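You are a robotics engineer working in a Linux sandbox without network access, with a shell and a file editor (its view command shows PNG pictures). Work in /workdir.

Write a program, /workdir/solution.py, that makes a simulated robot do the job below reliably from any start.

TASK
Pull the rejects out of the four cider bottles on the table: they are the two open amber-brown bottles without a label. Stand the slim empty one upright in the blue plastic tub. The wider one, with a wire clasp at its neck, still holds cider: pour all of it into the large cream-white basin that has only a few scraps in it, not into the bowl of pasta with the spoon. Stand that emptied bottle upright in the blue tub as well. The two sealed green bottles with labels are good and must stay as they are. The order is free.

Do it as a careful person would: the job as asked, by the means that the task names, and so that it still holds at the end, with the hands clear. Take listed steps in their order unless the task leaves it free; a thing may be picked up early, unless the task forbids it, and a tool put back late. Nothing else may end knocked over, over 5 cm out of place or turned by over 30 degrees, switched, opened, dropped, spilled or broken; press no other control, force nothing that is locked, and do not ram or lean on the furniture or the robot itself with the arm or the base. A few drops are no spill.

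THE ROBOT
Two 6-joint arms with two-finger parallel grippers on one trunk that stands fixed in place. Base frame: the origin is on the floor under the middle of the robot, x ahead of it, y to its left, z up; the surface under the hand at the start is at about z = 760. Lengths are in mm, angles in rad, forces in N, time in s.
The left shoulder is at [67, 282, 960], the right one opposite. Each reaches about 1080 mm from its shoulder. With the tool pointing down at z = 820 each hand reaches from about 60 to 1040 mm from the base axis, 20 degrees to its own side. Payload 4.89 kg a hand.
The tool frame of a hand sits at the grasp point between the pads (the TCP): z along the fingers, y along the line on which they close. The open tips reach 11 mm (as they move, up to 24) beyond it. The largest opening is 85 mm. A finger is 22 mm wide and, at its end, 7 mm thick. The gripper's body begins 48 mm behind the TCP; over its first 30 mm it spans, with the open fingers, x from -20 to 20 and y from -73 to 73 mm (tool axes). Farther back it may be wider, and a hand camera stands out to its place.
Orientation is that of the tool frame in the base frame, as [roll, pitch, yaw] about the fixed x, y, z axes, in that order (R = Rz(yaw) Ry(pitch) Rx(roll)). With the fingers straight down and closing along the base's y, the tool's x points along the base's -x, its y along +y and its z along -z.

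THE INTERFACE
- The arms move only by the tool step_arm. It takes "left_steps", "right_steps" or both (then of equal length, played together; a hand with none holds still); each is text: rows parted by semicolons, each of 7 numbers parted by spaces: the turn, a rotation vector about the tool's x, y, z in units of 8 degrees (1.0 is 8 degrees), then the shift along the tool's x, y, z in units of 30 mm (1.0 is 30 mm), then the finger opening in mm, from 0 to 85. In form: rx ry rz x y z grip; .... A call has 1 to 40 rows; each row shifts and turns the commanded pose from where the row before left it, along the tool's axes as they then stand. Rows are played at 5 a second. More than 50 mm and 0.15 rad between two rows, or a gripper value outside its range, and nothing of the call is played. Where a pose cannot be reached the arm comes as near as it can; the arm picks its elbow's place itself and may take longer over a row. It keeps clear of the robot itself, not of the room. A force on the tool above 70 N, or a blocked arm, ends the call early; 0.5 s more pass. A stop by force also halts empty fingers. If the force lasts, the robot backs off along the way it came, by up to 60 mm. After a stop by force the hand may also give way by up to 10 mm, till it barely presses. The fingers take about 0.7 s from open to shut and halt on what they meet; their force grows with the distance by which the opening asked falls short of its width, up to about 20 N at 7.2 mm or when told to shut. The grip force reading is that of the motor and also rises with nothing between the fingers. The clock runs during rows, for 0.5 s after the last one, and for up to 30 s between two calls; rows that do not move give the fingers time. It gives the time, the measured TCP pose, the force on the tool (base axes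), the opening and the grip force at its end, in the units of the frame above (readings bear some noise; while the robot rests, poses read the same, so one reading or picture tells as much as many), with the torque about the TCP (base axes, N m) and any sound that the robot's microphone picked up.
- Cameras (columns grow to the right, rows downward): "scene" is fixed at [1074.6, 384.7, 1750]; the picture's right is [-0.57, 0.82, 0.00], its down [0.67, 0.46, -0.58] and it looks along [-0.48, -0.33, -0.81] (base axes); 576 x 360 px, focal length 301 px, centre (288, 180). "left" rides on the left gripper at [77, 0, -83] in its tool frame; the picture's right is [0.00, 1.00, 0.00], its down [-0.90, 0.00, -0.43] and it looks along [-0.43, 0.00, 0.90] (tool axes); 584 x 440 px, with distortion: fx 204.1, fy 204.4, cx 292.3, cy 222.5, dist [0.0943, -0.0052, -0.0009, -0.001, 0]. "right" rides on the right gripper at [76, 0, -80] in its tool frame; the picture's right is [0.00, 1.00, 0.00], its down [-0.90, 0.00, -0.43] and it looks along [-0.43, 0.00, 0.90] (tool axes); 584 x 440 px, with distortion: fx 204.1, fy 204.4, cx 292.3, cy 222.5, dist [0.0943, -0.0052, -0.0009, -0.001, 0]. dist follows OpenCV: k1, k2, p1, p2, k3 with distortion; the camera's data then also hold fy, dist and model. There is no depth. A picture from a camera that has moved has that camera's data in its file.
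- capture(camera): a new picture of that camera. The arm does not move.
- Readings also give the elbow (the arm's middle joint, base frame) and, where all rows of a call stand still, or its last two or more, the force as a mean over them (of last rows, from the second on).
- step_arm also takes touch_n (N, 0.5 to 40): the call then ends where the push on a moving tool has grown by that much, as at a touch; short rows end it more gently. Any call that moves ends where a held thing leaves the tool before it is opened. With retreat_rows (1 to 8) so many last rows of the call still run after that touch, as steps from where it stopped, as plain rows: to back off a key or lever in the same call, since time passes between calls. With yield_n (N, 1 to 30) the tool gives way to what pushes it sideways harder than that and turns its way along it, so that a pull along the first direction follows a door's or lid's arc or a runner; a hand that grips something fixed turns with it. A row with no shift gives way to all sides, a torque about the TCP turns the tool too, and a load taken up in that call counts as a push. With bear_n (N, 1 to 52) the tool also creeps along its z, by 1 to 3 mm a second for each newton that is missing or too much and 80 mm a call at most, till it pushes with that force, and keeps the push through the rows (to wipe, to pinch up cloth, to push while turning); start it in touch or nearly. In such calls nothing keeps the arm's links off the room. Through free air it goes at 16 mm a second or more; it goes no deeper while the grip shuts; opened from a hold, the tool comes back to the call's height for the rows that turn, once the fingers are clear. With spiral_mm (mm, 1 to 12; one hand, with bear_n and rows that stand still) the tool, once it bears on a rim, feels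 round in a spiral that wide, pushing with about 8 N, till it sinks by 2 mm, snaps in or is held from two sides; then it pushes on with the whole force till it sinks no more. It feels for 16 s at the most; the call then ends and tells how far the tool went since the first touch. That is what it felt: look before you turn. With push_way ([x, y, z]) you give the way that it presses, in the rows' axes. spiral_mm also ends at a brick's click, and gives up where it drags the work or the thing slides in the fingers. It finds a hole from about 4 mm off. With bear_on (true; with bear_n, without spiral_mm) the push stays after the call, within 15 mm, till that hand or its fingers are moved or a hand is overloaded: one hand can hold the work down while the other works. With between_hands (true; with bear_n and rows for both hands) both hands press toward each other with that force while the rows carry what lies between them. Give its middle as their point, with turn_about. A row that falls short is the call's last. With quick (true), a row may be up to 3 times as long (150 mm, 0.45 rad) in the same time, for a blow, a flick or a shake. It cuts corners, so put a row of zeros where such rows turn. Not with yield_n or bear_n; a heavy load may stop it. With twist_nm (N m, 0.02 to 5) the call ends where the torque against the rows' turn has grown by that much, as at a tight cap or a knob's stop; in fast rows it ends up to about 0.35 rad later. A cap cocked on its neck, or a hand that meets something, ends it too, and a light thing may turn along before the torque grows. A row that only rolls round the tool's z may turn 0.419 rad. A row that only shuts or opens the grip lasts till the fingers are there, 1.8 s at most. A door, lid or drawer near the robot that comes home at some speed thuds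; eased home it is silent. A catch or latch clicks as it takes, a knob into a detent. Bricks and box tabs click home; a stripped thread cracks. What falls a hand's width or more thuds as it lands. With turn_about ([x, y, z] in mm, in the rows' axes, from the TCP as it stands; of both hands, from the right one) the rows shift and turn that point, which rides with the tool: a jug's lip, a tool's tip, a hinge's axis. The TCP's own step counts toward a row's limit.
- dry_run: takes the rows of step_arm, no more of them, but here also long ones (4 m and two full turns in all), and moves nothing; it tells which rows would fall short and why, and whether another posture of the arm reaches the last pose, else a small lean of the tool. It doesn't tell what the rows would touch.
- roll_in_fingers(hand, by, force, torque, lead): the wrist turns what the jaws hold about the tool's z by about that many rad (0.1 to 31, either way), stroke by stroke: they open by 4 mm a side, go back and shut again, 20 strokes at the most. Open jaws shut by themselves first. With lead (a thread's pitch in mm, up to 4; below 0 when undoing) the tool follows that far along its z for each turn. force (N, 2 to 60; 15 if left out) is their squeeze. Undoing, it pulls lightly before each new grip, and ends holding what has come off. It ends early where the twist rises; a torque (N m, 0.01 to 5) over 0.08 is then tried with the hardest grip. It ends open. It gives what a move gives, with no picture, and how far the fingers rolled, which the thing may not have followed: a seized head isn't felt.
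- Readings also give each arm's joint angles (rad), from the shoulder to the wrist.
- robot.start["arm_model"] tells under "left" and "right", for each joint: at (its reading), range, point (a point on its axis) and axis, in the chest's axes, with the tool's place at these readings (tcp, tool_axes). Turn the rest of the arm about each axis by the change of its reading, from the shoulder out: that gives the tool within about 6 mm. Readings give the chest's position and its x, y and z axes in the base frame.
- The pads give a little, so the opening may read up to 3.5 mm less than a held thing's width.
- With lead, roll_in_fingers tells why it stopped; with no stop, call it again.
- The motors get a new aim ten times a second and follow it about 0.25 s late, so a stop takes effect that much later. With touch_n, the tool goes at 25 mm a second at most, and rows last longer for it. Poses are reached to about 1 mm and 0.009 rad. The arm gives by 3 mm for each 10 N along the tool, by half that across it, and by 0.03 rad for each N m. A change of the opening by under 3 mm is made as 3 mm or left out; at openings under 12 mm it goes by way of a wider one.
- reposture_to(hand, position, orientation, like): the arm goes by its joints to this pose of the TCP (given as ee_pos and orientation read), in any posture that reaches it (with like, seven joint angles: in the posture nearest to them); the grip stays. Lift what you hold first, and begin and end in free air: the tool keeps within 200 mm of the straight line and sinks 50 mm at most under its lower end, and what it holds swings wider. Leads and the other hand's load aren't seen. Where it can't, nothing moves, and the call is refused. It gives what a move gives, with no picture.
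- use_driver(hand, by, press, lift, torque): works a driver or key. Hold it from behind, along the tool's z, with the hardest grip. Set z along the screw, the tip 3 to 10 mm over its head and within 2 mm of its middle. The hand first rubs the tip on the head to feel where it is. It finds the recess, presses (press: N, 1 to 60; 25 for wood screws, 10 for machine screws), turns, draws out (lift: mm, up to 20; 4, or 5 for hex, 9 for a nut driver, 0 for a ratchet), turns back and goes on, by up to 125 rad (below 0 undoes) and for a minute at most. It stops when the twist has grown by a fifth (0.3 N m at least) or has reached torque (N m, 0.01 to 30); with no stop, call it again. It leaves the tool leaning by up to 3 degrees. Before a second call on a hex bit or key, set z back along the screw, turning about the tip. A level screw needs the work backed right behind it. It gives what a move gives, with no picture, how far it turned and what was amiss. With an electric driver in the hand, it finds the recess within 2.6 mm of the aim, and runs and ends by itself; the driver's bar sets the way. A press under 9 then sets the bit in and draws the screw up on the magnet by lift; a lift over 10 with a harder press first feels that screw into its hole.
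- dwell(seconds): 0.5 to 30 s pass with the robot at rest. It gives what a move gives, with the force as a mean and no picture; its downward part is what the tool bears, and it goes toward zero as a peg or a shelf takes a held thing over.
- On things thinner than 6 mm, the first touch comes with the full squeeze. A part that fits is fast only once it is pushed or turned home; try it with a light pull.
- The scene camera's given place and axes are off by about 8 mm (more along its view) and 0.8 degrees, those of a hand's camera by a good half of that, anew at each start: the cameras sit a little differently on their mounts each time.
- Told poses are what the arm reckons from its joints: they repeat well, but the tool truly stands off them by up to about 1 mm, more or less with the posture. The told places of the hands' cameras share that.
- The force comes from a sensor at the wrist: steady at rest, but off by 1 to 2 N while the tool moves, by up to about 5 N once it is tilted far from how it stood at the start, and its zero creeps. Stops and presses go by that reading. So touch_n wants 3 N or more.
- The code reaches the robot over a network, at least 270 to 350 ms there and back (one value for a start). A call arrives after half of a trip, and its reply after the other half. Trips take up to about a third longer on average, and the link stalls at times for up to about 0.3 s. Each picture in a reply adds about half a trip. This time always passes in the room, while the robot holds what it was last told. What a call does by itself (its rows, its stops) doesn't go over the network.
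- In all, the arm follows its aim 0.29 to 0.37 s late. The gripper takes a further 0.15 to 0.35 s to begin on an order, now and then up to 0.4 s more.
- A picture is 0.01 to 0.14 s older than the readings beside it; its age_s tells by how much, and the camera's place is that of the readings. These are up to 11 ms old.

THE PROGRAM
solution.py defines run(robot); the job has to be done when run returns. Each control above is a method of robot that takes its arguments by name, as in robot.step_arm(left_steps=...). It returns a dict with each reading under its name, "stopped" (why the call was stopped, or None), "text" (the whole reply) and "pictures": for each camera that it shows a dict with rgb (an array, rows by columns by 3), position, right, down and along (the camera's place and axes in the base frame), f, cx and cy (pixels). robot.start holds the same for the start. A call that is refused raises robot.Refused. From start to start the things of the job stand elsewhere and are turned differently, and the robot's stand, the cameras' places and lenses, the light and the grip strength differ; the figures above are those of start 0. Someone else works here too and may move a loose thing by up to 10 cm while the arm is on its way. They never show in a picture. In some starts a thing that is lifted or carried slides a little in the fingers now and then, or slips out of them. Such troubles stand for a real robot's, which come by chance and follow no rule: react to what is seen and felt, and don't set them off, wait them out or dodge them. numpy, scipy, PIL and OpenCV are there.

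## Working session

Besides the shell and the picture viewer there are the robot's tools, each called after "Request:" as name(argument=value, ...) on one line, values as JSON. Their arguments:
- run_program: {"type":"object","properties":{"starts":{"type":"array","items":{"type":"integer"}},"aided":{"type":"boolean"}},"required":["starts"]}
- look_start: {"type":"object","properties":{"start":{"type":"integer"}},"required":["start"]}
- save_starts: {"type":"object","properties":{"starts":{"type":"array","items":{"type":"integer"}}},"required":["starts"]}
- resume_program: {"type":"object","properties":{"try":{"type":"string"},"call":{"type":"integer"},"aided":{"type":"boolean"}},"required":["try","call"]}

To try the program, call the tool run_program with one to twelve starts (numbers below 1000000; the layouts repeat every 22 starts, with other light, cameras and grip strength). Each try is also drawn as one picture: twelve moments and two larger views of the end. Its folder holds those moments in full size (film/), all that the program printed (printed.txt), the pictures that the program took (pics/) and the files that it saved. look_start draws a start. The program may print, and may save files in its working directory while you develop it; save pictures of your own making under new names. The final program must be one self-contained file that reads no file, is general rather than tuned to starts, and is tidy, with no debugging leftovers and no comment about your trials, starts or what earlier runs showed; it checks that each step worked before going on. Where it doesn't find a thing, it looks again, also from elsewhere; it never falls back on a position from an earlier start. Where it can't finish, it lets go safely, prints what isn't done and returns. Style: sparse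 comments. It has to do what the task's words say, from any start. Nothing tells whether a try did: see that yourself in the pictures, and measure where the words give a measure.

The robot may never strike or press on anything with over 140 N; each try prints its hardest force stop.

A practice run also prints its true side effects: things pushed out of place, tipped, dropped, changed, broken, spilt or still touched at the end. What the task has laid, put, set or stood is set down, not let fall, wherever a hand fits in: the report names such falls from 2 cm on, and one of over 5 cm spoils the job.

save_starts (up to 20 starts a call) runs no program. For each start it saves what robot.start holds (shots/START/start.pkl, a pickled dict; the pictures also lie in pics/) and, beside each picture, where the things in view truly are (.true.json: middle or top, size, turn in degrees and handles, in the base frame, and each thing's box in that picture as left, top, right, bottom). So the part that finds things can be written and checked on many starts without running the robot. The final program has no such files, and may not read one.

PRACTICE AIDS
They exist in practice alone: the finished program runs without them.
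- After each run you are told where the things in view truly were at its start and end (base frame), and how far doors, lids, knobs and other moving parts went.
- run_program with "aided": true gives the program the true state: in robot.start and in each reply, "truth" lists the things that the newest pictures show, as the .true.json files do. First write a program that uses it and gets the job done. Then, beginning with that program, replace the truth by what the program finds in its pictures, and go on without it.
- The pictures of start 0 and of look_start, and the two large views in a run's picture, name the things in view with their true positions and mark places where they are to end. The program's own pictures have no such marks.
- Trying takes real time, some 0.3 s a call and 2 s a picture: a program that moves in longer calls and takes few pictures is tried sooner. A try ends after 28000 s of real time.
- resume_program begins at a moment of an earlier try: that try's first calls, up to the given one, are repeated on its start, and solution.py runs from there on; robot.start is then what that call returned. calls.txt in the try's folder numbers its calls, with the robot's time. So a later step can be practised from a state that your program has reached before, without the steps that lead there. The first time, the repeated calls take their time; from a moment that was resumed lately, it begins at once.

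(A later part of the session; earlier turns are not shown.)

View /workdir/pics/z.png

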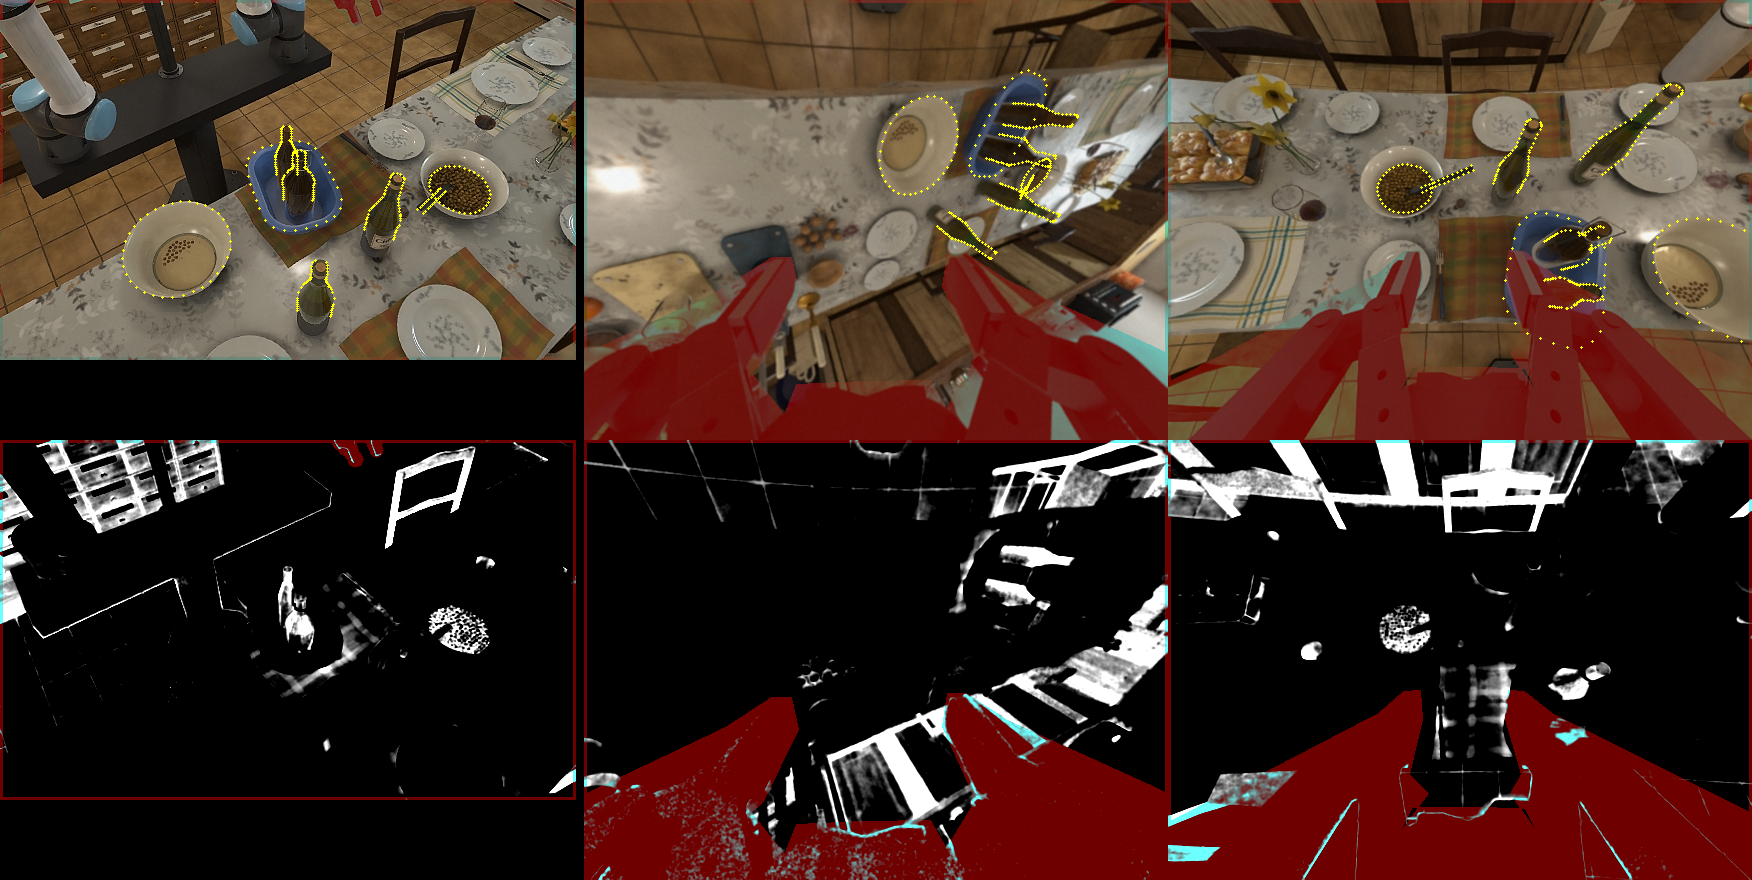

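```bash
cd /workdir; ls; wc -l dev/p1.py dev/p2.py dev/p3.py dev/log.py; cat dev/build.sh; cat dev/p1.py
```

```text
__pycache__
dev
pics
runs
shots
show.py
solution.py
start0
  375 dev/p1.py
  250 dev/p2.py
  320 dev/p3.py
   71 dev/log.py
 1016 total
#!/bin/sh
cd /workdir/dev
if [ "$1" = final ]; then cat p1.py p2.py p3.py > ../solution.py; else cat p1.py p2.py p3.py log.py > ../solution.py; fi
python3 -m py_compile ../solution.py && wc -l ../solution.py
"""Pour out the clasp bottle and stand both amber bottles in the tub. Lengths in mm, angles in degrees."""
from dataclasses import dataclass, replace
from itertools import product

import cv2
import numpy as np
from scipy.optimize import minimize
from scipy.spatial.distance import cdist
from scipy.spatial.transform import Rotation

TABLE = 760.
TABLE_MIDDLE = np.array([860., 0., TABLE])
TABLE_HALF = (400, 660)
TUB_FLOOR = 766.
TUB_RIM = 852.
TUB_HALF = np.array([150., 110.])
TUB_CORNER = 82.
OPEN = 85.
UP = np.array([0., 0., 1.])
SIDE = {'left': 1, 'right': -1}
OTHER = {'left': 'right', 'right': 'left'}
JOINTS = np.array([(-3., -1.6, -1., .05, -1.1, -2.9, -2.98), (3., 1.9, 1., 2.8, 2.5, -.3, 2.98)])
READY = (560, 280, 1250, 0, 45)
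LOOKOUTS = ((610, 0, 1200, 8, 38), (700, 430, 1240, 20, 35), (660, 140, 1230, -15, 30))
POST = (520, 640, 1280, 25, 10)
LIFT = 100.
FULL_TILT = 140.
GRIPS = {
    'wide': dict(opening=OPEN, width=80., clear=980., pitches=(0., 5., 10., 15., 20.), heights=(122., 128., 134., 140., 146., 152.)),
    'slim': dict(opening=56., width=26., clear=1040., pitches=(0., 10., 20., 30., 40.), heights=(201.,)),
}

# Outlines of the round things as (height, radius), and the spoon's handle as (height, distance from its bowl's axis).
SHAPES = {
    'wide': np.array([(0, 40), (150, 40), (195, 15), (250, 15)], float),
    'slim': np.array([(0, 30), (134, 30), (190, 13), (238, 13)], float),
    'green': np.array([(0, 38), (148, 38), (225, 15.5), (296, 14.5)], float),
    'basin': np.array([(101, 130)], float),
    'pasta': np.array([(34, 85), (77, 120)], float),
    'spoon': np.array([(53, 50), (116, 204)], float),
}
BOTTLES = ('wide', 'slim', 'green')
TINT = {'wide': 'amber', 'slim': 'amber', 'green': 'green', 'basin': 'cream', 'pasta': 'brown', 'tub': 'blue',
        'spoon': 'black'}
SURE = {'wide': .3, 'slim': .42, 'green': .27, 'basin': .4, 'pasta': .4, 'tub': .55, 'spoon': .2}


@dataclass
class Thing:
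    kind: str
    foot: np.ndarray
    yaw: float = 0.
    score: float = 0.


# ---------------------------------------------------------------- geometry

def unit(v):
    return v / np.maximum(np.linalg.norm(v, axis=-1, keepdims=True), 1e-9)


def heading(deg):
    a = np.radians(deg)
    return np.stack([np.cos(a), np.sin(a), np.zeros_like(a)], -1)


def bearing(v):
    return float(np.degrees(np.arctan2(v[1], v[0])))


def apart(a, b):
    return float(np.hypot(*(a - b)[:2]))


def rise(x, low, high):
    return np.clip((x - low) / (high - low), 0, 1)


def turn(axis, deg):
    return Rotation.from_rotvec(np.multiply.outer(np.radians(deg), axis)).as_matrix()


def aim(yaw, pitch):
    """Tool frame that points along yaw and down by pitch, with its camera on top."""
    y = heading(yaw - 90.)
    z = turn(y, -pitch) @ heading(yaw)
    return np.column_stack([np.cross(y, z), y, z])


def tool_pose(reading, hand):
    return (np.array(reading[hand + '_ee_pos'], float),
            Rotation.from_euler('xyz', reading[hand + '_orientation']).as_matrix())


def climb(score, x, step):
    options = dict(initial_simplex=np.vstack([x, x + np.diag(step)]), xatol=.03, fatol=1e-4)
    return minimize(lambda v: -score(v), x, method='Nelder-Mead', options=options).x


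def span(half, step):
    return np.arange(-(half // step), half // step + .5) * step


# ---------------------------------------------------------------- cameras

def camera_pose(picture):
    axes = np.column_stack([picture['right'], picture['down'], picture['along']])
    return np.array(picture['position'], float), Rotation.from_matrix(axes).as_matrix()


def corrected(pose, fix):
    """A camera pose shifted along its own axes by fix[:3] and rolled by fix[3]."""
    return pose[0] + pose[1] @ fix[:3], pose[1] @ turn(UP, fix[3])


def pixels(picture, q):
    """Pixel positions of points given in the camera's axes."""
    k1, k2, p1, p2, k3 = picture.get('dist', np.zeros(5))
    depth = np.maximum(q[..., 2], 1.)
    x, y = np.clip(q[..., 0] / depth, -2, 2), np.clip(q[..., 1] / depth, -2, 2)
    s = x * x + y * y
    k = 1 + s * (k1 + s * (k2 + s * k3))
    u = picture['f'] * (x * k + 2 * p1 * x * y + p2 * (s + 2 * x * x)) + picture['cx']
    v = picture.get('fy', picture['f']) * (y * k + p1 * (s + 2 * y * y) + 2 * p2 * x * y) + picture['cy']
    return np.stack([u, v], -1) - .5


def sample(image, uv):
    flat = uv.reshape(-1, 2).astype(np.float32)
    width = min(len(flat), 1024)
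    block = np.resize(flat, (-(-len(flat) // width), width, 2))
    values = cv2.remap(image, block, None, cv2.INTER_LINEAR, borderMode=cv2.BORDER_REPLICATE)
    return values.reshape(-1, *image.shape[2:])[:len(flat)].reshape(uv.shape[:-1] + image.shape[2:])


def log_image(picture, blur):
    return np.log(cv2.GaussianBlur(picture['rgb'].astype(np.float32), (0, 0), blur) + 12)


def gripper_edges():
    """Points on the outline of the open pads and the palm in tool axes, a step outward, and a weight."""
    edges = []
    for s in (1, -1):
        y = s * OPEN / 2
        edges += [((-9.8, y, z), (0, -s, 0), 1.) for z in np.linspace(-23, 8, 12)]
        edges += [((x, y, 11), (0, -s, 0), 1.) for x in np.linspace(-7, 7, 8)]
        edges += [((9.6, y + s * d, 11), (1, 0, 0), 2.) for d in np.linspace(1.5, 5.5, 4)]
        edges += [((11.7, s * d, -48), (1, 0, 0), 1.) for d in np.linspace(8.5, 14, 5)]
        edges += [((9.5, s * 15.6, -48), (0, s, 0), 2.)]
    return [np.array(column, float) for column in zip(*edges)]


def told_mount(reading, hand):
    p, R = tool_pose(reading, hand)
    c, C = camera_pose(reading['pictures'][hand])
    return R.T @ (c - p), R.T @ C


def calibrate_mount(mount, pictures):
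    """The correction that lays the gripper's known outline over its own camera's pictures."""
    points, outward, weight = gripper_edges()

    def overlap(fixes, images, gap):
        c, C = map(np.array, zip(*[corrected(mount, fix) for fix in fixes]))
        inner, outer = (pixels(pictures[0], (points + s * gap * outward - c[:, None]) @ C) for s in (-1, 1))
        steps = [np.tanh((sample(image, outer) - sample(image, inner)) / .5) for image in images]
        return np.mean(steps, 0) @ weight / weight.sum()

    soft, sharp = ([log_image(p, blur).max(-1) for p in pictures] for blur in (1.5, .8))
    grid = np.array(list(product(span(12, 1.2), span(12, 1.2), span(20, 2), [0.])))
    fix = grid[np.argmax(overlap(grid, soft, 1.2))]
    for images, gap in ((soft, 1.), (sharp, .45)):
        fix = climb(lambda v: overlap([v], images, gap)[0], fix, [gap, gap, 2 * gap, .5])
    return fix


class View:
    """A picture with its corrected pose, a mask of what the robot hides, and soft colour classes."""

    def __init__(self, picture, fix, mount=None, opening=OPEN, hidden_by=()):
        self.picture = picture
        self.centre, self.axes = corrected(camera_pose(picture), fix)
        self.image = log_image(picture, .8)
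        self.clear = np.zeros(self.image.shape[:2], np.float32)
        self.clear[3:-3, 3:-3] = 1
        if mount is not None:
            self.mask_gripper(corrected(mount, fix), opening)
        for balls in hidden_by:
            self.mask_balls(balls)
        self.tints = self.classify()

    def project(self, points):
        return pixels(self.picture, (points - self.centre) @ self.axes)

    def mask_gripper(self, mount, opening):
        y, tip = opening / 2, 12 + min(.25 * (OPEN - opening), 13)
        half = np.array([(14, 0, -48), (14, 17, -48), (2, 22, -48), (20, y - 16, -48), (-11, y - 1, tip - 38),
                         (-11, y - 1, tip), (11, y - 1, tip), (11, y + 9, tip), (14, y + 15, tip - 24),
                         (14, y + 38, tip - 50), (14, 95, -62), (0, 95, -80), (0, 0, -80)])
        for s in (1, -1):
            corners = pixels(self.picture, (half * (1, s, 1) - mount[0]) @ mount[1])
            cv2.fillPoly(self.clear, [corners.round().astype(np.int32)], 0)

    def mask_balls(self, balls):
        for q, r in zip((balls[:, :3] - self.centre) @ self.axes, balls[:, 3]):
            if q[2] > 80 and np.hypot(q[0], q[1]) < 1.8 * q[2]:
                middle, edge = pixels(self.picture, np.array([q, q + (r + 6) * unit(q * (1, 1, 0))]))
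                cv2.circle(self.clear, (int(middle[0]), int(middle[1])), int(np.linalg.norm(edge - middle)), 0, -1)

    def classify(self):
        """Colours are judged against the neutral tablecloth."""
        uv = self.project(np.array(list(product(range(520, 1300, 15), range(-700, 800, 15), [TABLE]))))
        cloth = sample(self.image, uv)[sample(self.clear, uv) > .99]
        if len(cloth) < 50:
            cloth = self.image[3:-3, 3:-3].reshape(-1, 3)
        cloth = cloth[cloth[:, 2] >= np.percentile(cloth[:, 2], 45)]
        r, g, b = np.moveaxis(self.image - np.median(cloth, 0), -1, 0)
        red, yellow = r - g, g - b
        return {
            'amber': rise(g, -.7, -1.) * rise(red, .11, .21),
            'green': rise(g, -.55, -.85) * rise(red, .22, .15) * rise(yellow, .1, .25),
            'blue': rise(yellow, -.1, -.28),
            'cream': rise(yellow, .04, .08) * rise(yellow, .3, .2) * rise(g, -.8, -.5),
            'brown': rise(yellow, .2, .4) * rise(red, .05, .15),
            'black': rise(g, -.3, -.6) * rise(abs(red) + abs(yellow), .3, .18),
        }


# ---------------------------------------------------------------- finding things

def bottle_outline(kind, feet, eye):
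    """Points on a standing bottle's outline as seen from the eye, their normals, and which of them exist."""
    shape = SHAPES[kind]
    height = np.linspace(shape[1, 0] * .45, shape[-1, 0] - 4, 20)
    lean = np.arctan((np.interp(height - 1, *shape.T) - np.interp(height + 1, *shape.T)) / 2)
    height = np.r_[height, np.full(3, shape[1, 0]), np.full(7, shape[-1, 0])]
    lean = np.r_[lean, np.radians([6, 13, 20]), np.radians(np.linspace(10, 70, 7))]
    radius = np.interp(height, *shape.T)
    to_eye = eye - feet[:, None]
    cosine = (radius - np.tan(lean) * (to_eye[..., 2] - height)) / np.hypot(to_eye[..., 0], to_eye[..., 1]).clip(1)
    angle = np.degrees(np.arccos(cosine.clip(-1, 1)))
    facing = np.degrees(np.arctan2(to_eye[..., 1], to_eye[..., 0]))
    out = heading(np.hstack([facing + angle, facing - angle]))
    height, lean, radius = (np.tile(v, 2)[:, None] for v in (height, lean, radius))
    return (feet[:, None] + radius * out + height * UP, np.cos(lean) * out + np.sin(lean) * UP,
            np.tile(abs(cosine) < 1, 2))


def outline(kind, feet, yaws, eye):
    if kind in BOTTLES:
        return bottle_outline(kind, feet, eye)
    if kind == 'tub':
        angles = np.r_[np.arange(10., 360, 20), np.repeat([90., 270.], 5), 0, 0, 180, 180]
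        normals = heading(angles)
        centres = np.sign(normals.round(6))[:, :2] * (TUB_HALF - TUB_CORNER)
        centres[18:28, 0], centres[28:, 1] = np.tile(span(56, 28), 2), [-14, 14, -14, 14]
        points = np.c_[centres, np.full(len(angles), TUB_RIM - TABLE - 3)] + TUB_CORNER * normals
    elif kind == 'spoon':
        along = np.tile(np.linspace(*SHAPES['spoon'], 12), (2, 1))
        normals = heading(np.repeat([90., -90.], 12))
        points = np.outer(along[:, 0], UP) + np.outer(along[:, 1], heading(0.)) + 8 * normals
    else:
        height, radius = SHAPES[kind][0 if kind == 'pasta' else -1]
        normals = heading(np.arange(0., 360, 10))
        points = height * UP + (radius - 1) * normals
    spin = turn(UP, -yaws)
    return feet[:, None] + points @ spin, normals @ spin, np.ones((len(feet), len(points)), bool)


def match(kind, feet, yaws, views, by_edges=False):
    """How well each candidate place fits: by its colour inside and not outside, or by crisp edges."""
    total, count = np.zeros(len(feet)), np.zeros(len(feet))
    for view in views:
        points, normals, exists = outline(kind, feet, yaws, view.centre)
        if by_edges:
            inset = outset = np.linalg.norm(points - view.centre, axis=-1, keepdims=True) / view.picture['f']
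        else:
            inset, outset = {'basin': (16, 12), 'pasta': (12, 12), 'tub': (10, 10), 'spoon': (8, 8)}.get(kind, (9, 6))
        inner, outer = view.project(points - inset * normals), view.project(points + outset * normals)
        seen = exists * sample(view.clear, inner) * sample(view.clear, outer)
        tint = view.tints[TINT[kind]]
        if by_edges:
            step = sample(view.image, outer) - sample(view.image, inner)
            chroma = np.linalg.norm(step - step.mean(-1, keepdims=True), axis=-1)
            value = np.tanh(np.hypot(step.mean(-1), 2.5 * chroma) / .4)
        else:
            value = sample(tint, inner) - .8 * sample(tint, outer)
        total += (seen * value).sum(1)
        count += seen.sum(1)
    return total / (count + 12)


def fit(thing, views, by_edges=False):
    return match(thing.kind, thing.foot[None], np.array([thing.yaw]), views, by_edges)[0]


def best_of(kind, views, feet, yaws, by_edges=False):
    chunks = range(0, len(feet), 4000)
    scores = np.concatenate([match(kind, feet[i:i + 4000], yaws[i:i + 4000], views, by_edges) for i in chunks])
    best = np.argmax(scores)
    return Thing(kind, feet[best], float(yaws[best]), float(scores[best]))


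def candidates(middle, half, step, yaws=(0.,)):
    half = np.broadcast_to(half, 2)
    grid = np.stack(np.meshgrid(span(half[0], step), span(half[1], step), [0.], yaws), -1).reshape(-1, 4)
    return middle + grid[:, :3], grid[:, 3]


def refine(thing, views, within=7.):
    """Settle a roughly found thing on its edges; its score stays that of the colours."""
    turns = thing.kind == 'tub'
    yaws = thing.yaw + (span(4, 1) if turns else np.zeros(1))
    rough = best_of(thing.kind, views, *candidates(thing.foot, within, 1.4 if turns else .7, yaws), by_edges=True)

    def edges(v):
        return match(thing.kind, np.array([[v[0], v[1], thing.foot[2]]]), v[2:], views, True)[0]

    x, y, yaw = climb(edges, np.r_[rough.foot[:2], rough.yaw], [.5, .5, .5 * turns])
    return replace(thing, foot=np.array([x, y, thing.foot[2]]), yaw=float(yaw))


def find(kind, views, middle, half, avoid=(), yaws=None):
    """The best place for a thing of this kind within a box, apart from the things to avoid."""
    step = 6. if kind in BOTTLES else 12.
    if yaws is None:
        yaws = np.arange(0., 180, 15) if kind == 'tub' else np.zeros(1)
    feet, turned = candidates(middle, half, step, yaws)
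    free = np.ones(len(feet), bool)
    for other in avoid:
        free &= np.hypot(*(feet - other.foot)[:, :2].T) > 58
    rough = best_of(kind, views, feet[free], turned[free])
    yaws = rough.yaw + (span(10, 2.5) if kind == 'tub' else np.zeros(1))
    return refine(best_of(kind, views, *candidates(rough.foot, step, step / 4, yaws)), views)


def is_there(bottle, view):
    """In a close view: the bottle's outline is crisp and the glass within it amber."""
    uv = view.project(bottle.foot + np.outer(np.linspace(110, 225, 24), UP))
    seen = sample(view.clear, uv)
    return (seen * sample(view.tints['amber'], uv)).sum() > .4 * seen.sum() and fit(bottle, [view], True) > .3


def find_spoon(bowl, views):
    yaws, aside = np.array(list(product(np.arange(0., 360, 1), span(36, 3)))).T
    return best_of('spoon', views, bowl.foot + aside[:, None] * heading(yaws + 90), yaws)


def find_all(views):
    middle, half = TABLE_MIDDLE, TABLE_HALF
    things = {kind: find(kind, views, middle, half) for kind in ('basin', 'pasta', 'tub')}
    things['spoon'] = find_spoon(things['pasta'], views)
    greens = []
    for name in ('green 1', 'green 2'):
        things[name] = find('green', views, middle, half, greens)
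        greens.append(things[name])
    # The slim outline fits only the slim bottle well, while the wide one covers both.
    things['slim'] = find('slim', views, middle, half, greens)
    things['wide'] = find('wide', views, middle, half, greens + [things['slim']])
    return things


def calibrate_scene(picture, things, hidden_by):
    """The correction that lays the things found by the hands over the scene camera's picture."""
    view = View(picture, np.zeros(4), hidden_by=hidden_by)

    def overlap(fix, by_edges):
        view.centre, view.axes = corrected(camera_pose(picture), fix)
        return sum(fit(thing, [view], by_edges) for thing in things)

    fix = max((np.array([x, y, 0, 0]) for x, y in product(span(48, 8), span(48, 8))), key=lambda v: overlap(v, False))
    for by_edges in (False, True):
        fix = climb(lambda v: overlap(v, by_edges) - (v[2] / 80) ** 2 - (v[3] / 8) ** 2, fix, [3, 3, 6, .4])
    return fix
```

```bash
cd /workdir; cat dev/p2.py
```

```text
# ---------------------------------------------------------------- the arms and the room around them

def base_of(hand):
    return np.array([60., 420. * SIDE[hand], 960.])


def working_pose(hand, x, y, z, inward, pitch):
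    return np.array([x, y * SIDE[hand], z], float), aim(-float(inward) * SIDE[hand], float(pitch))


def watching_pose(hand, x, y, z, inward, forward):
    lean = turn(heading(0.), -inward * SIDE[hand]) @ turn(heading(90.), -forward)
    return np.array([x, y * SIDE[hand], z], float), lean @ np.diag([-1., 1., -1.])


def raised(pose, by, back=0.):
    p, R = pose
    return p + by * UP - back * unit(R[:, 2] * (1, 1, 0)), R


def between(a, b, shares):
    spin = Rotation.from_matrix(a[1].T @ b[1]).as_rotvec()
    turned = a[1] @ Rotation.from_rotvec(np.outer(shares, spin)).as_matrix()
    return list(zip(a[0] + np.outer(shares, b[0] - a[0]), turned))


def line(*poses, step=36.):
    """Rows through the poses, eased at each of them; the first is left out."""
    path = []
    for a, b in zip(poses, poses[1:]):
        angle = np.degrees(Rotation.from_matrix(a[1].T @ b[1]).magnitude())
        count = int(1.2 * max(np.linalg.norm(b[0] - a[0]) / step, angle / 6)) + 1
        u = np.arange(1, count + 1) / count
        path += between(a, b, .6 * u + .4 * u * u * (3 - 2 * u))
    return path


def posture(hand, p, R):
    """Joint angles with the wrist above the tool, whether they can be reached, and balls around the links."""
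    def dot(a, b):
        return (a * b).sum(-1)

    s, base, z = SIDE[hand], base_of(hand), R[..., 2]
    third = p - 242 * z
    radius = np.hypot(*(third - base)[:, :2].T)
    swing = np.arctan2(third[:, 1] - base[1], third[:, 0] - base[0]) + s * np.arcsin(134 / radius.clip(135))
    ahead = heading(np.degrees(swing))
    across = np.cross(UP, ahead)
    link = unit(np.cross(across, z))
    second = third - 100 * link
    out, up = dot(second - base, ahead), second[:, 2] - base[2]
    elbow = np.arccos(((out ** 2 + up ** 2 - 425 ** 2 - 392 ** 2) / (2 * 425 * 392)).clip(-1, 1))
    shoulder = np.arctan2(out, up) - np.arctan2(392 * np.sin(elbow), 425 + 392 * np.cos(elbow))
    joints = np.column_stack([
        -s * swing, shoulder, 0 * swing, elbow,
        (np.arctan2(link[:, 2], dot(link, ahead)) + shoulder + elbow + np.pi) % (2 * np.pi) - np.pi,
        np.arctan2(dot(z, np.cross(across, link)), -s * dot(z, across)),
        -s * np.arctan2(dot(np.cross(R[..., 0], link), z), -dot(link, R[..., 0]))])
    reached = ((np.hypot(out, up) < 812) & (radius > 250) & (joints > JOINTS[0]).all(1) & (joints < JOINTS[1]).all(1))
    first = second + 127 * s * across
    bend = base + 425 * (np.sin(shoulder)[:, None] * ahead + np.cos(shoulder)[:, None] * UP)
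    points = [second, (first + second) / 2] + [first + u * (bend - first) for u in np.linspace(0, 1, 7)]
    return joints, reached, np.concatenate([np.stack(points, 1), np.full((len(p), len(points), 1), 48.)], -1)


def bottle_balls(kind, foot, axis=UP):
    shape = SHAPES[kind]
    height = np.linspace(shape[0, 1] / 2, shape[-1, 0] - 8, 13)
    radius = np.interp(height, *shape.T)
    if kind == 'wide':
        height, radius = np.r_[height, 232, 258], np.r_[radius, 24, 27]
    return np.c_[foot + np.outer(height, axis), radius]


def hand_balls(opening):
    y, tip = opening / 2, 12 + min(.25 * (OPEN - opening), 13)
    finger = np.array([(0, y + 3, tip - 8, 12), (0, y + 6, tip - 24, 13), (0, y + 11, tip - 40, 16),
                       (0, y + 15, tip - 56, 19), (0, .5 * y + 28, -70, 22), (0, 22, -66, 22), (0, 30, -92, 28)])
    middle = [(0, 0, z, 41) for z in range(-112, -275, -26)] + [(82, 0, -96, 27), (50, 0, -118, 24)]
    return np.vstack([finger, finger * (1, -1, 1, 1), middle])


def placed(balls, p, R):
    """Balls given in tool axes, at each of the poses."""
    centres = p[:, None] + balls[:, :3] @ R.transpose(0, 2, 1)
    return np.concatenate([centres, np.broadcast_to(balls[:, 3:], centres.shape[:2] + (1,))], -1)


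def placed_at(balls, pose):
    return placed(balls, pose[0][None], pose[1][None])[0]


def whole_arm(hand, pose, balls):
    return np.vstack([placed_at(balls, pose), posture(hand, pose[0][None], pose[1][None])[2][0]])


def distance(obstacle, points):
    """From each point to a thing, or to a set of balls."""
    if isinstance(obstacle, np.ndarray):
        return (cdist(points, obstacle[:, :3]) - obstacle[:, 3]).min(1)
    kind, foot = obstacle.kind, obstacle.foot
    if kind in BOTTLES:
        return distance(bottle_balls(kind, foot), points)
    if kind == 'spoon':
        height, out = np.linspace(*SHAPES['spoon'], 10).T
        centres = foot + np.outer(height, UP) + np.outer(out, heading(obstacle.yaw))
        return distance(np.c_[centres, np.full(10, 8.)], points)
    if kind == 'tub':
        beyond = abs((points - foot) @ turn(UP, obstacle.yaw))[:, :2] - (TUB_HALF - TUB_CORNER)
        side, above = np.linalg.norm(beyond.clip(0), axis=1) - TUB_CORNER, points[:, 2] - TUB_RIM
    else:
        height, radius = SHAPES[kind][-1]
        side, above = np.hypot(*(points - foot)[:, :2].T) - radius, points[:, 2] - foot[2] - height
    return np.hypot(side.clip(0), above.clip(0)) + np.maximum(side, above).clip(None, 0)


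def room(hand, path, balls, obstacles):
    """The clearance of the arm and the tool's balls at each pose; far below zero where it is out of reach."""
    p, R = map(np.array, zip(*path))
    _, reached, links = posture(hand, p, R)
    body = np.concatenate([placed(balls, p, R), links], 1).reshape(-1, 4)
    gaps = np.min([body[:, 2] - TABLE] + [distance(o, body[:, :3]) for o in obstacles], 0) - body[:, 3]
    return np.where(reached, gaps.reshape(len(p), -1).min(1), -1000.)


def route(hand, start, goal, balls, obstacles, step):
    """A short way with room to spare: straight, or drawn back and lifted in between. None if there is none."""
    def via(share, back, lift):
        p, R = between(start, goal, [share])[0]
        return p + lift * UP - back * unit((p - base_of(hand)) * (1, 1, 0)), R

    detours = [[]] + [[via(share, back, lift) for share in shares]
                      for shares in ([0], [.2], [.5], [.8], [1], [0, 1])
                      for back in (0, 70, 140, 220, 320) for lift in (0, 50, 110, 180, 260) if back or lift]
    least = min(8., room(hand, [start], balls, obstacles)[0] - 2, room(hand, [goal], balls, obstacles)[0] - 2)
    best, best_score = None, -np.inf
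    for detour in detours:
        path = line(start, *detour, goal, step=20)
        gaps = room(hand, path, balls, obstacles)
        along = np.linalg.norm(np.diff([start[0]] + [p for p, _ in path], axis=0), axis=1).cumsum()
        near_end = (50 - .5 * np.minimum(along, along[-1] - along)).clip(0)
        score = min((gaps + near_end).min(), 60) - .04 * along[-1] - 2 * len(detour)
        if gaps.min() > max(least, -50) and score > best_score:
            best, best_score = detour, score
    return None if best is None else line(start, *best, goal, step=step)


# ---------------------------------------------------------------- planning the handling

@dataclass
class Grip:
    """How a hand takes a bottle: from which side, pointing how far down, and how high above its foot."""
    hand: str
    kind: str
    yaw: float
    pitch: float
    height: float

    @property
    def opening(self):
        return GRIPS[self.kind]['opening']

    def pose(self, foot):
        return foot + self.height * UP, aim(self.yaw, self.pitch)

    def approach(self, foot):
        """Hover, stand off, straight above, and around the bottle."""
        pose = self.pose(foot)
        return raised(pose, 210, 140), raised(pose, 100, 85), raised(pose, 80), pose

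    def balls(self):
        axis = aim(0., self.pitch).T @ UP
        return np.vstack([hand_balls(GRIPS[self.kind]['width']), bottle_balls(self.kind, -self.height * axis, axis)])


def without(things, *names):
    return [thing for name, thing in things.items() if name not in names]


def tub_spots(tub):
    return [np.r_[(tub.foot + 49 * end * heading(tub.yaw))[:2], TUB_FLOOR] for end in (1, -1)]


def in_tub(things, kind):
    return kind in things and distance(things['tub'], things[kind].foot[None])[0] < -45


def plan_stand(grip, things, spots):
    """The best of the spots, and the grip turned to the side from which to set the bottle down there."""
    plans = []
    for spot, off in product(spots, span(48, 8)):
        turned = replace(grip, yaw=bearing(spot - base_of(grip.hand)) + off)
        down = turned.pose(spot)
        path = between(down, raised(down, 160), np.linspace(0, 1, 6))
        gap = min(room(grip.hand, path, hand_balls(grip.opening), without(things, grip.kind)).min(),
                  room(grip.hand, path, grip.balls(), without(things, grip.kind, 'tub'))[2:].min())
        plans.append((min(gap, 25) - .04 * abs(off), turned, spot))
    return max(plans, key=lambda plan: plan[0])


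def pour_path(grip, basin, yaw, side, short, tilts):
    """The bottle rolls to one side about the way it is held, as low as the hand and its foot clear the rim."""
    tilts, ahead = np.asarray(tilts, float), heading(yaw)
    roll = turn(ahead, -side * tilts)
    R = roll @ aim(yaw, grip.pitch)
    upright = rise(tilts, 45, 0)[:, None]
    mouth = basin.foot - (55 + 35 * upright) * side * np.cross(UP, ahead) - (short + 70 * upright) * ahead
    p = mouth - roll @ UP * (SHAPES[grip.kind][-1, 0] - grip.height)
    body = placed(grip.balls(), np.zeros_like(p), R)
    p[:, 2] = basin.foot[2] + SHAPES['basin'][-1, 0] + 24 - (body[..., 2] - body[..., 3]).min(1)
    return list(zip(p, R))


def plan_pour(grip, things):
    basin, plans = things['basin'], []
    for off, side, short in product(span(36, 9), (1, -1), (0, 25, 50)):
        way = bearing(basin.foot - base_of(grip.hand)) + off, side, short
        path = pour_path(grip, basin, *way, np.linspace(0, FULL_TILT, 15))
        gap = room(grip.hand, path, grip.balls(), without(things, grip.kind, 'basin', 'tub')).min()
        plans.append((min(gap, 40) - 15 - .05 * abs(off) - .1 * short - (side != SIDE[grip.hand]), way))
    return max(plans, key=lambda plan: plan[0])


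def plan_grip(kind, things, working, to_pour=False):
    """A grip with room enough, both here and at the tub, and low on the bottle in case it slides."""
    def worth(gap):
        return min(gap, 12) + .3 * min(gap, 25)

    foot, limits, plans = things[kind].foot, GRIPS[kind], []
    for hand, off, pitch, height in product(SIDE, span(36, 6), limits['pitches'], limits['heights']):
        grip = Grip(hand, kind, bearing(foot - base_of(hand)) + off, pitch, height)
        poses = grip.approach(foot)
        if not posture(hand, *map(np.array, zip(*poses, raised(poses[-1], LIFT))))[1].all():
            continue
        gap = room(hand, line(*poses, step=25), hand_balls(grip.opening), without(things, kind)).min()
        over_rim = TUB_FLOOR + height + 112 * np.sin(np.radians(pitch)) - 41 - TUB_RIM
        cost = .03 * abs(off) + .03 * pitch + .5 * (height - min(limits['heights'])) + 2 * (hand != working)
        plans.append((min(gap, over_rim + 3), cost, grip))
    plans.sort(key=lambda plan: plan[1] - worth(plan[0]))
    best = -100., None
    for hand in SIDE:
        for gap, cost, grip in [plan for plan in plans if plan[2].hand == hand][:6]:
            gap = min(gap, plan_stand(grip, things, tub_spots(things['tub']))[0] + 3)
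            if to_pour and plan_pour(grip, things)[0] < 0:
                cost += 20
            if gap > 0 and worth(gap) - cost > best[0]:
                best = worth(gap) - cost, grip
    return best
```

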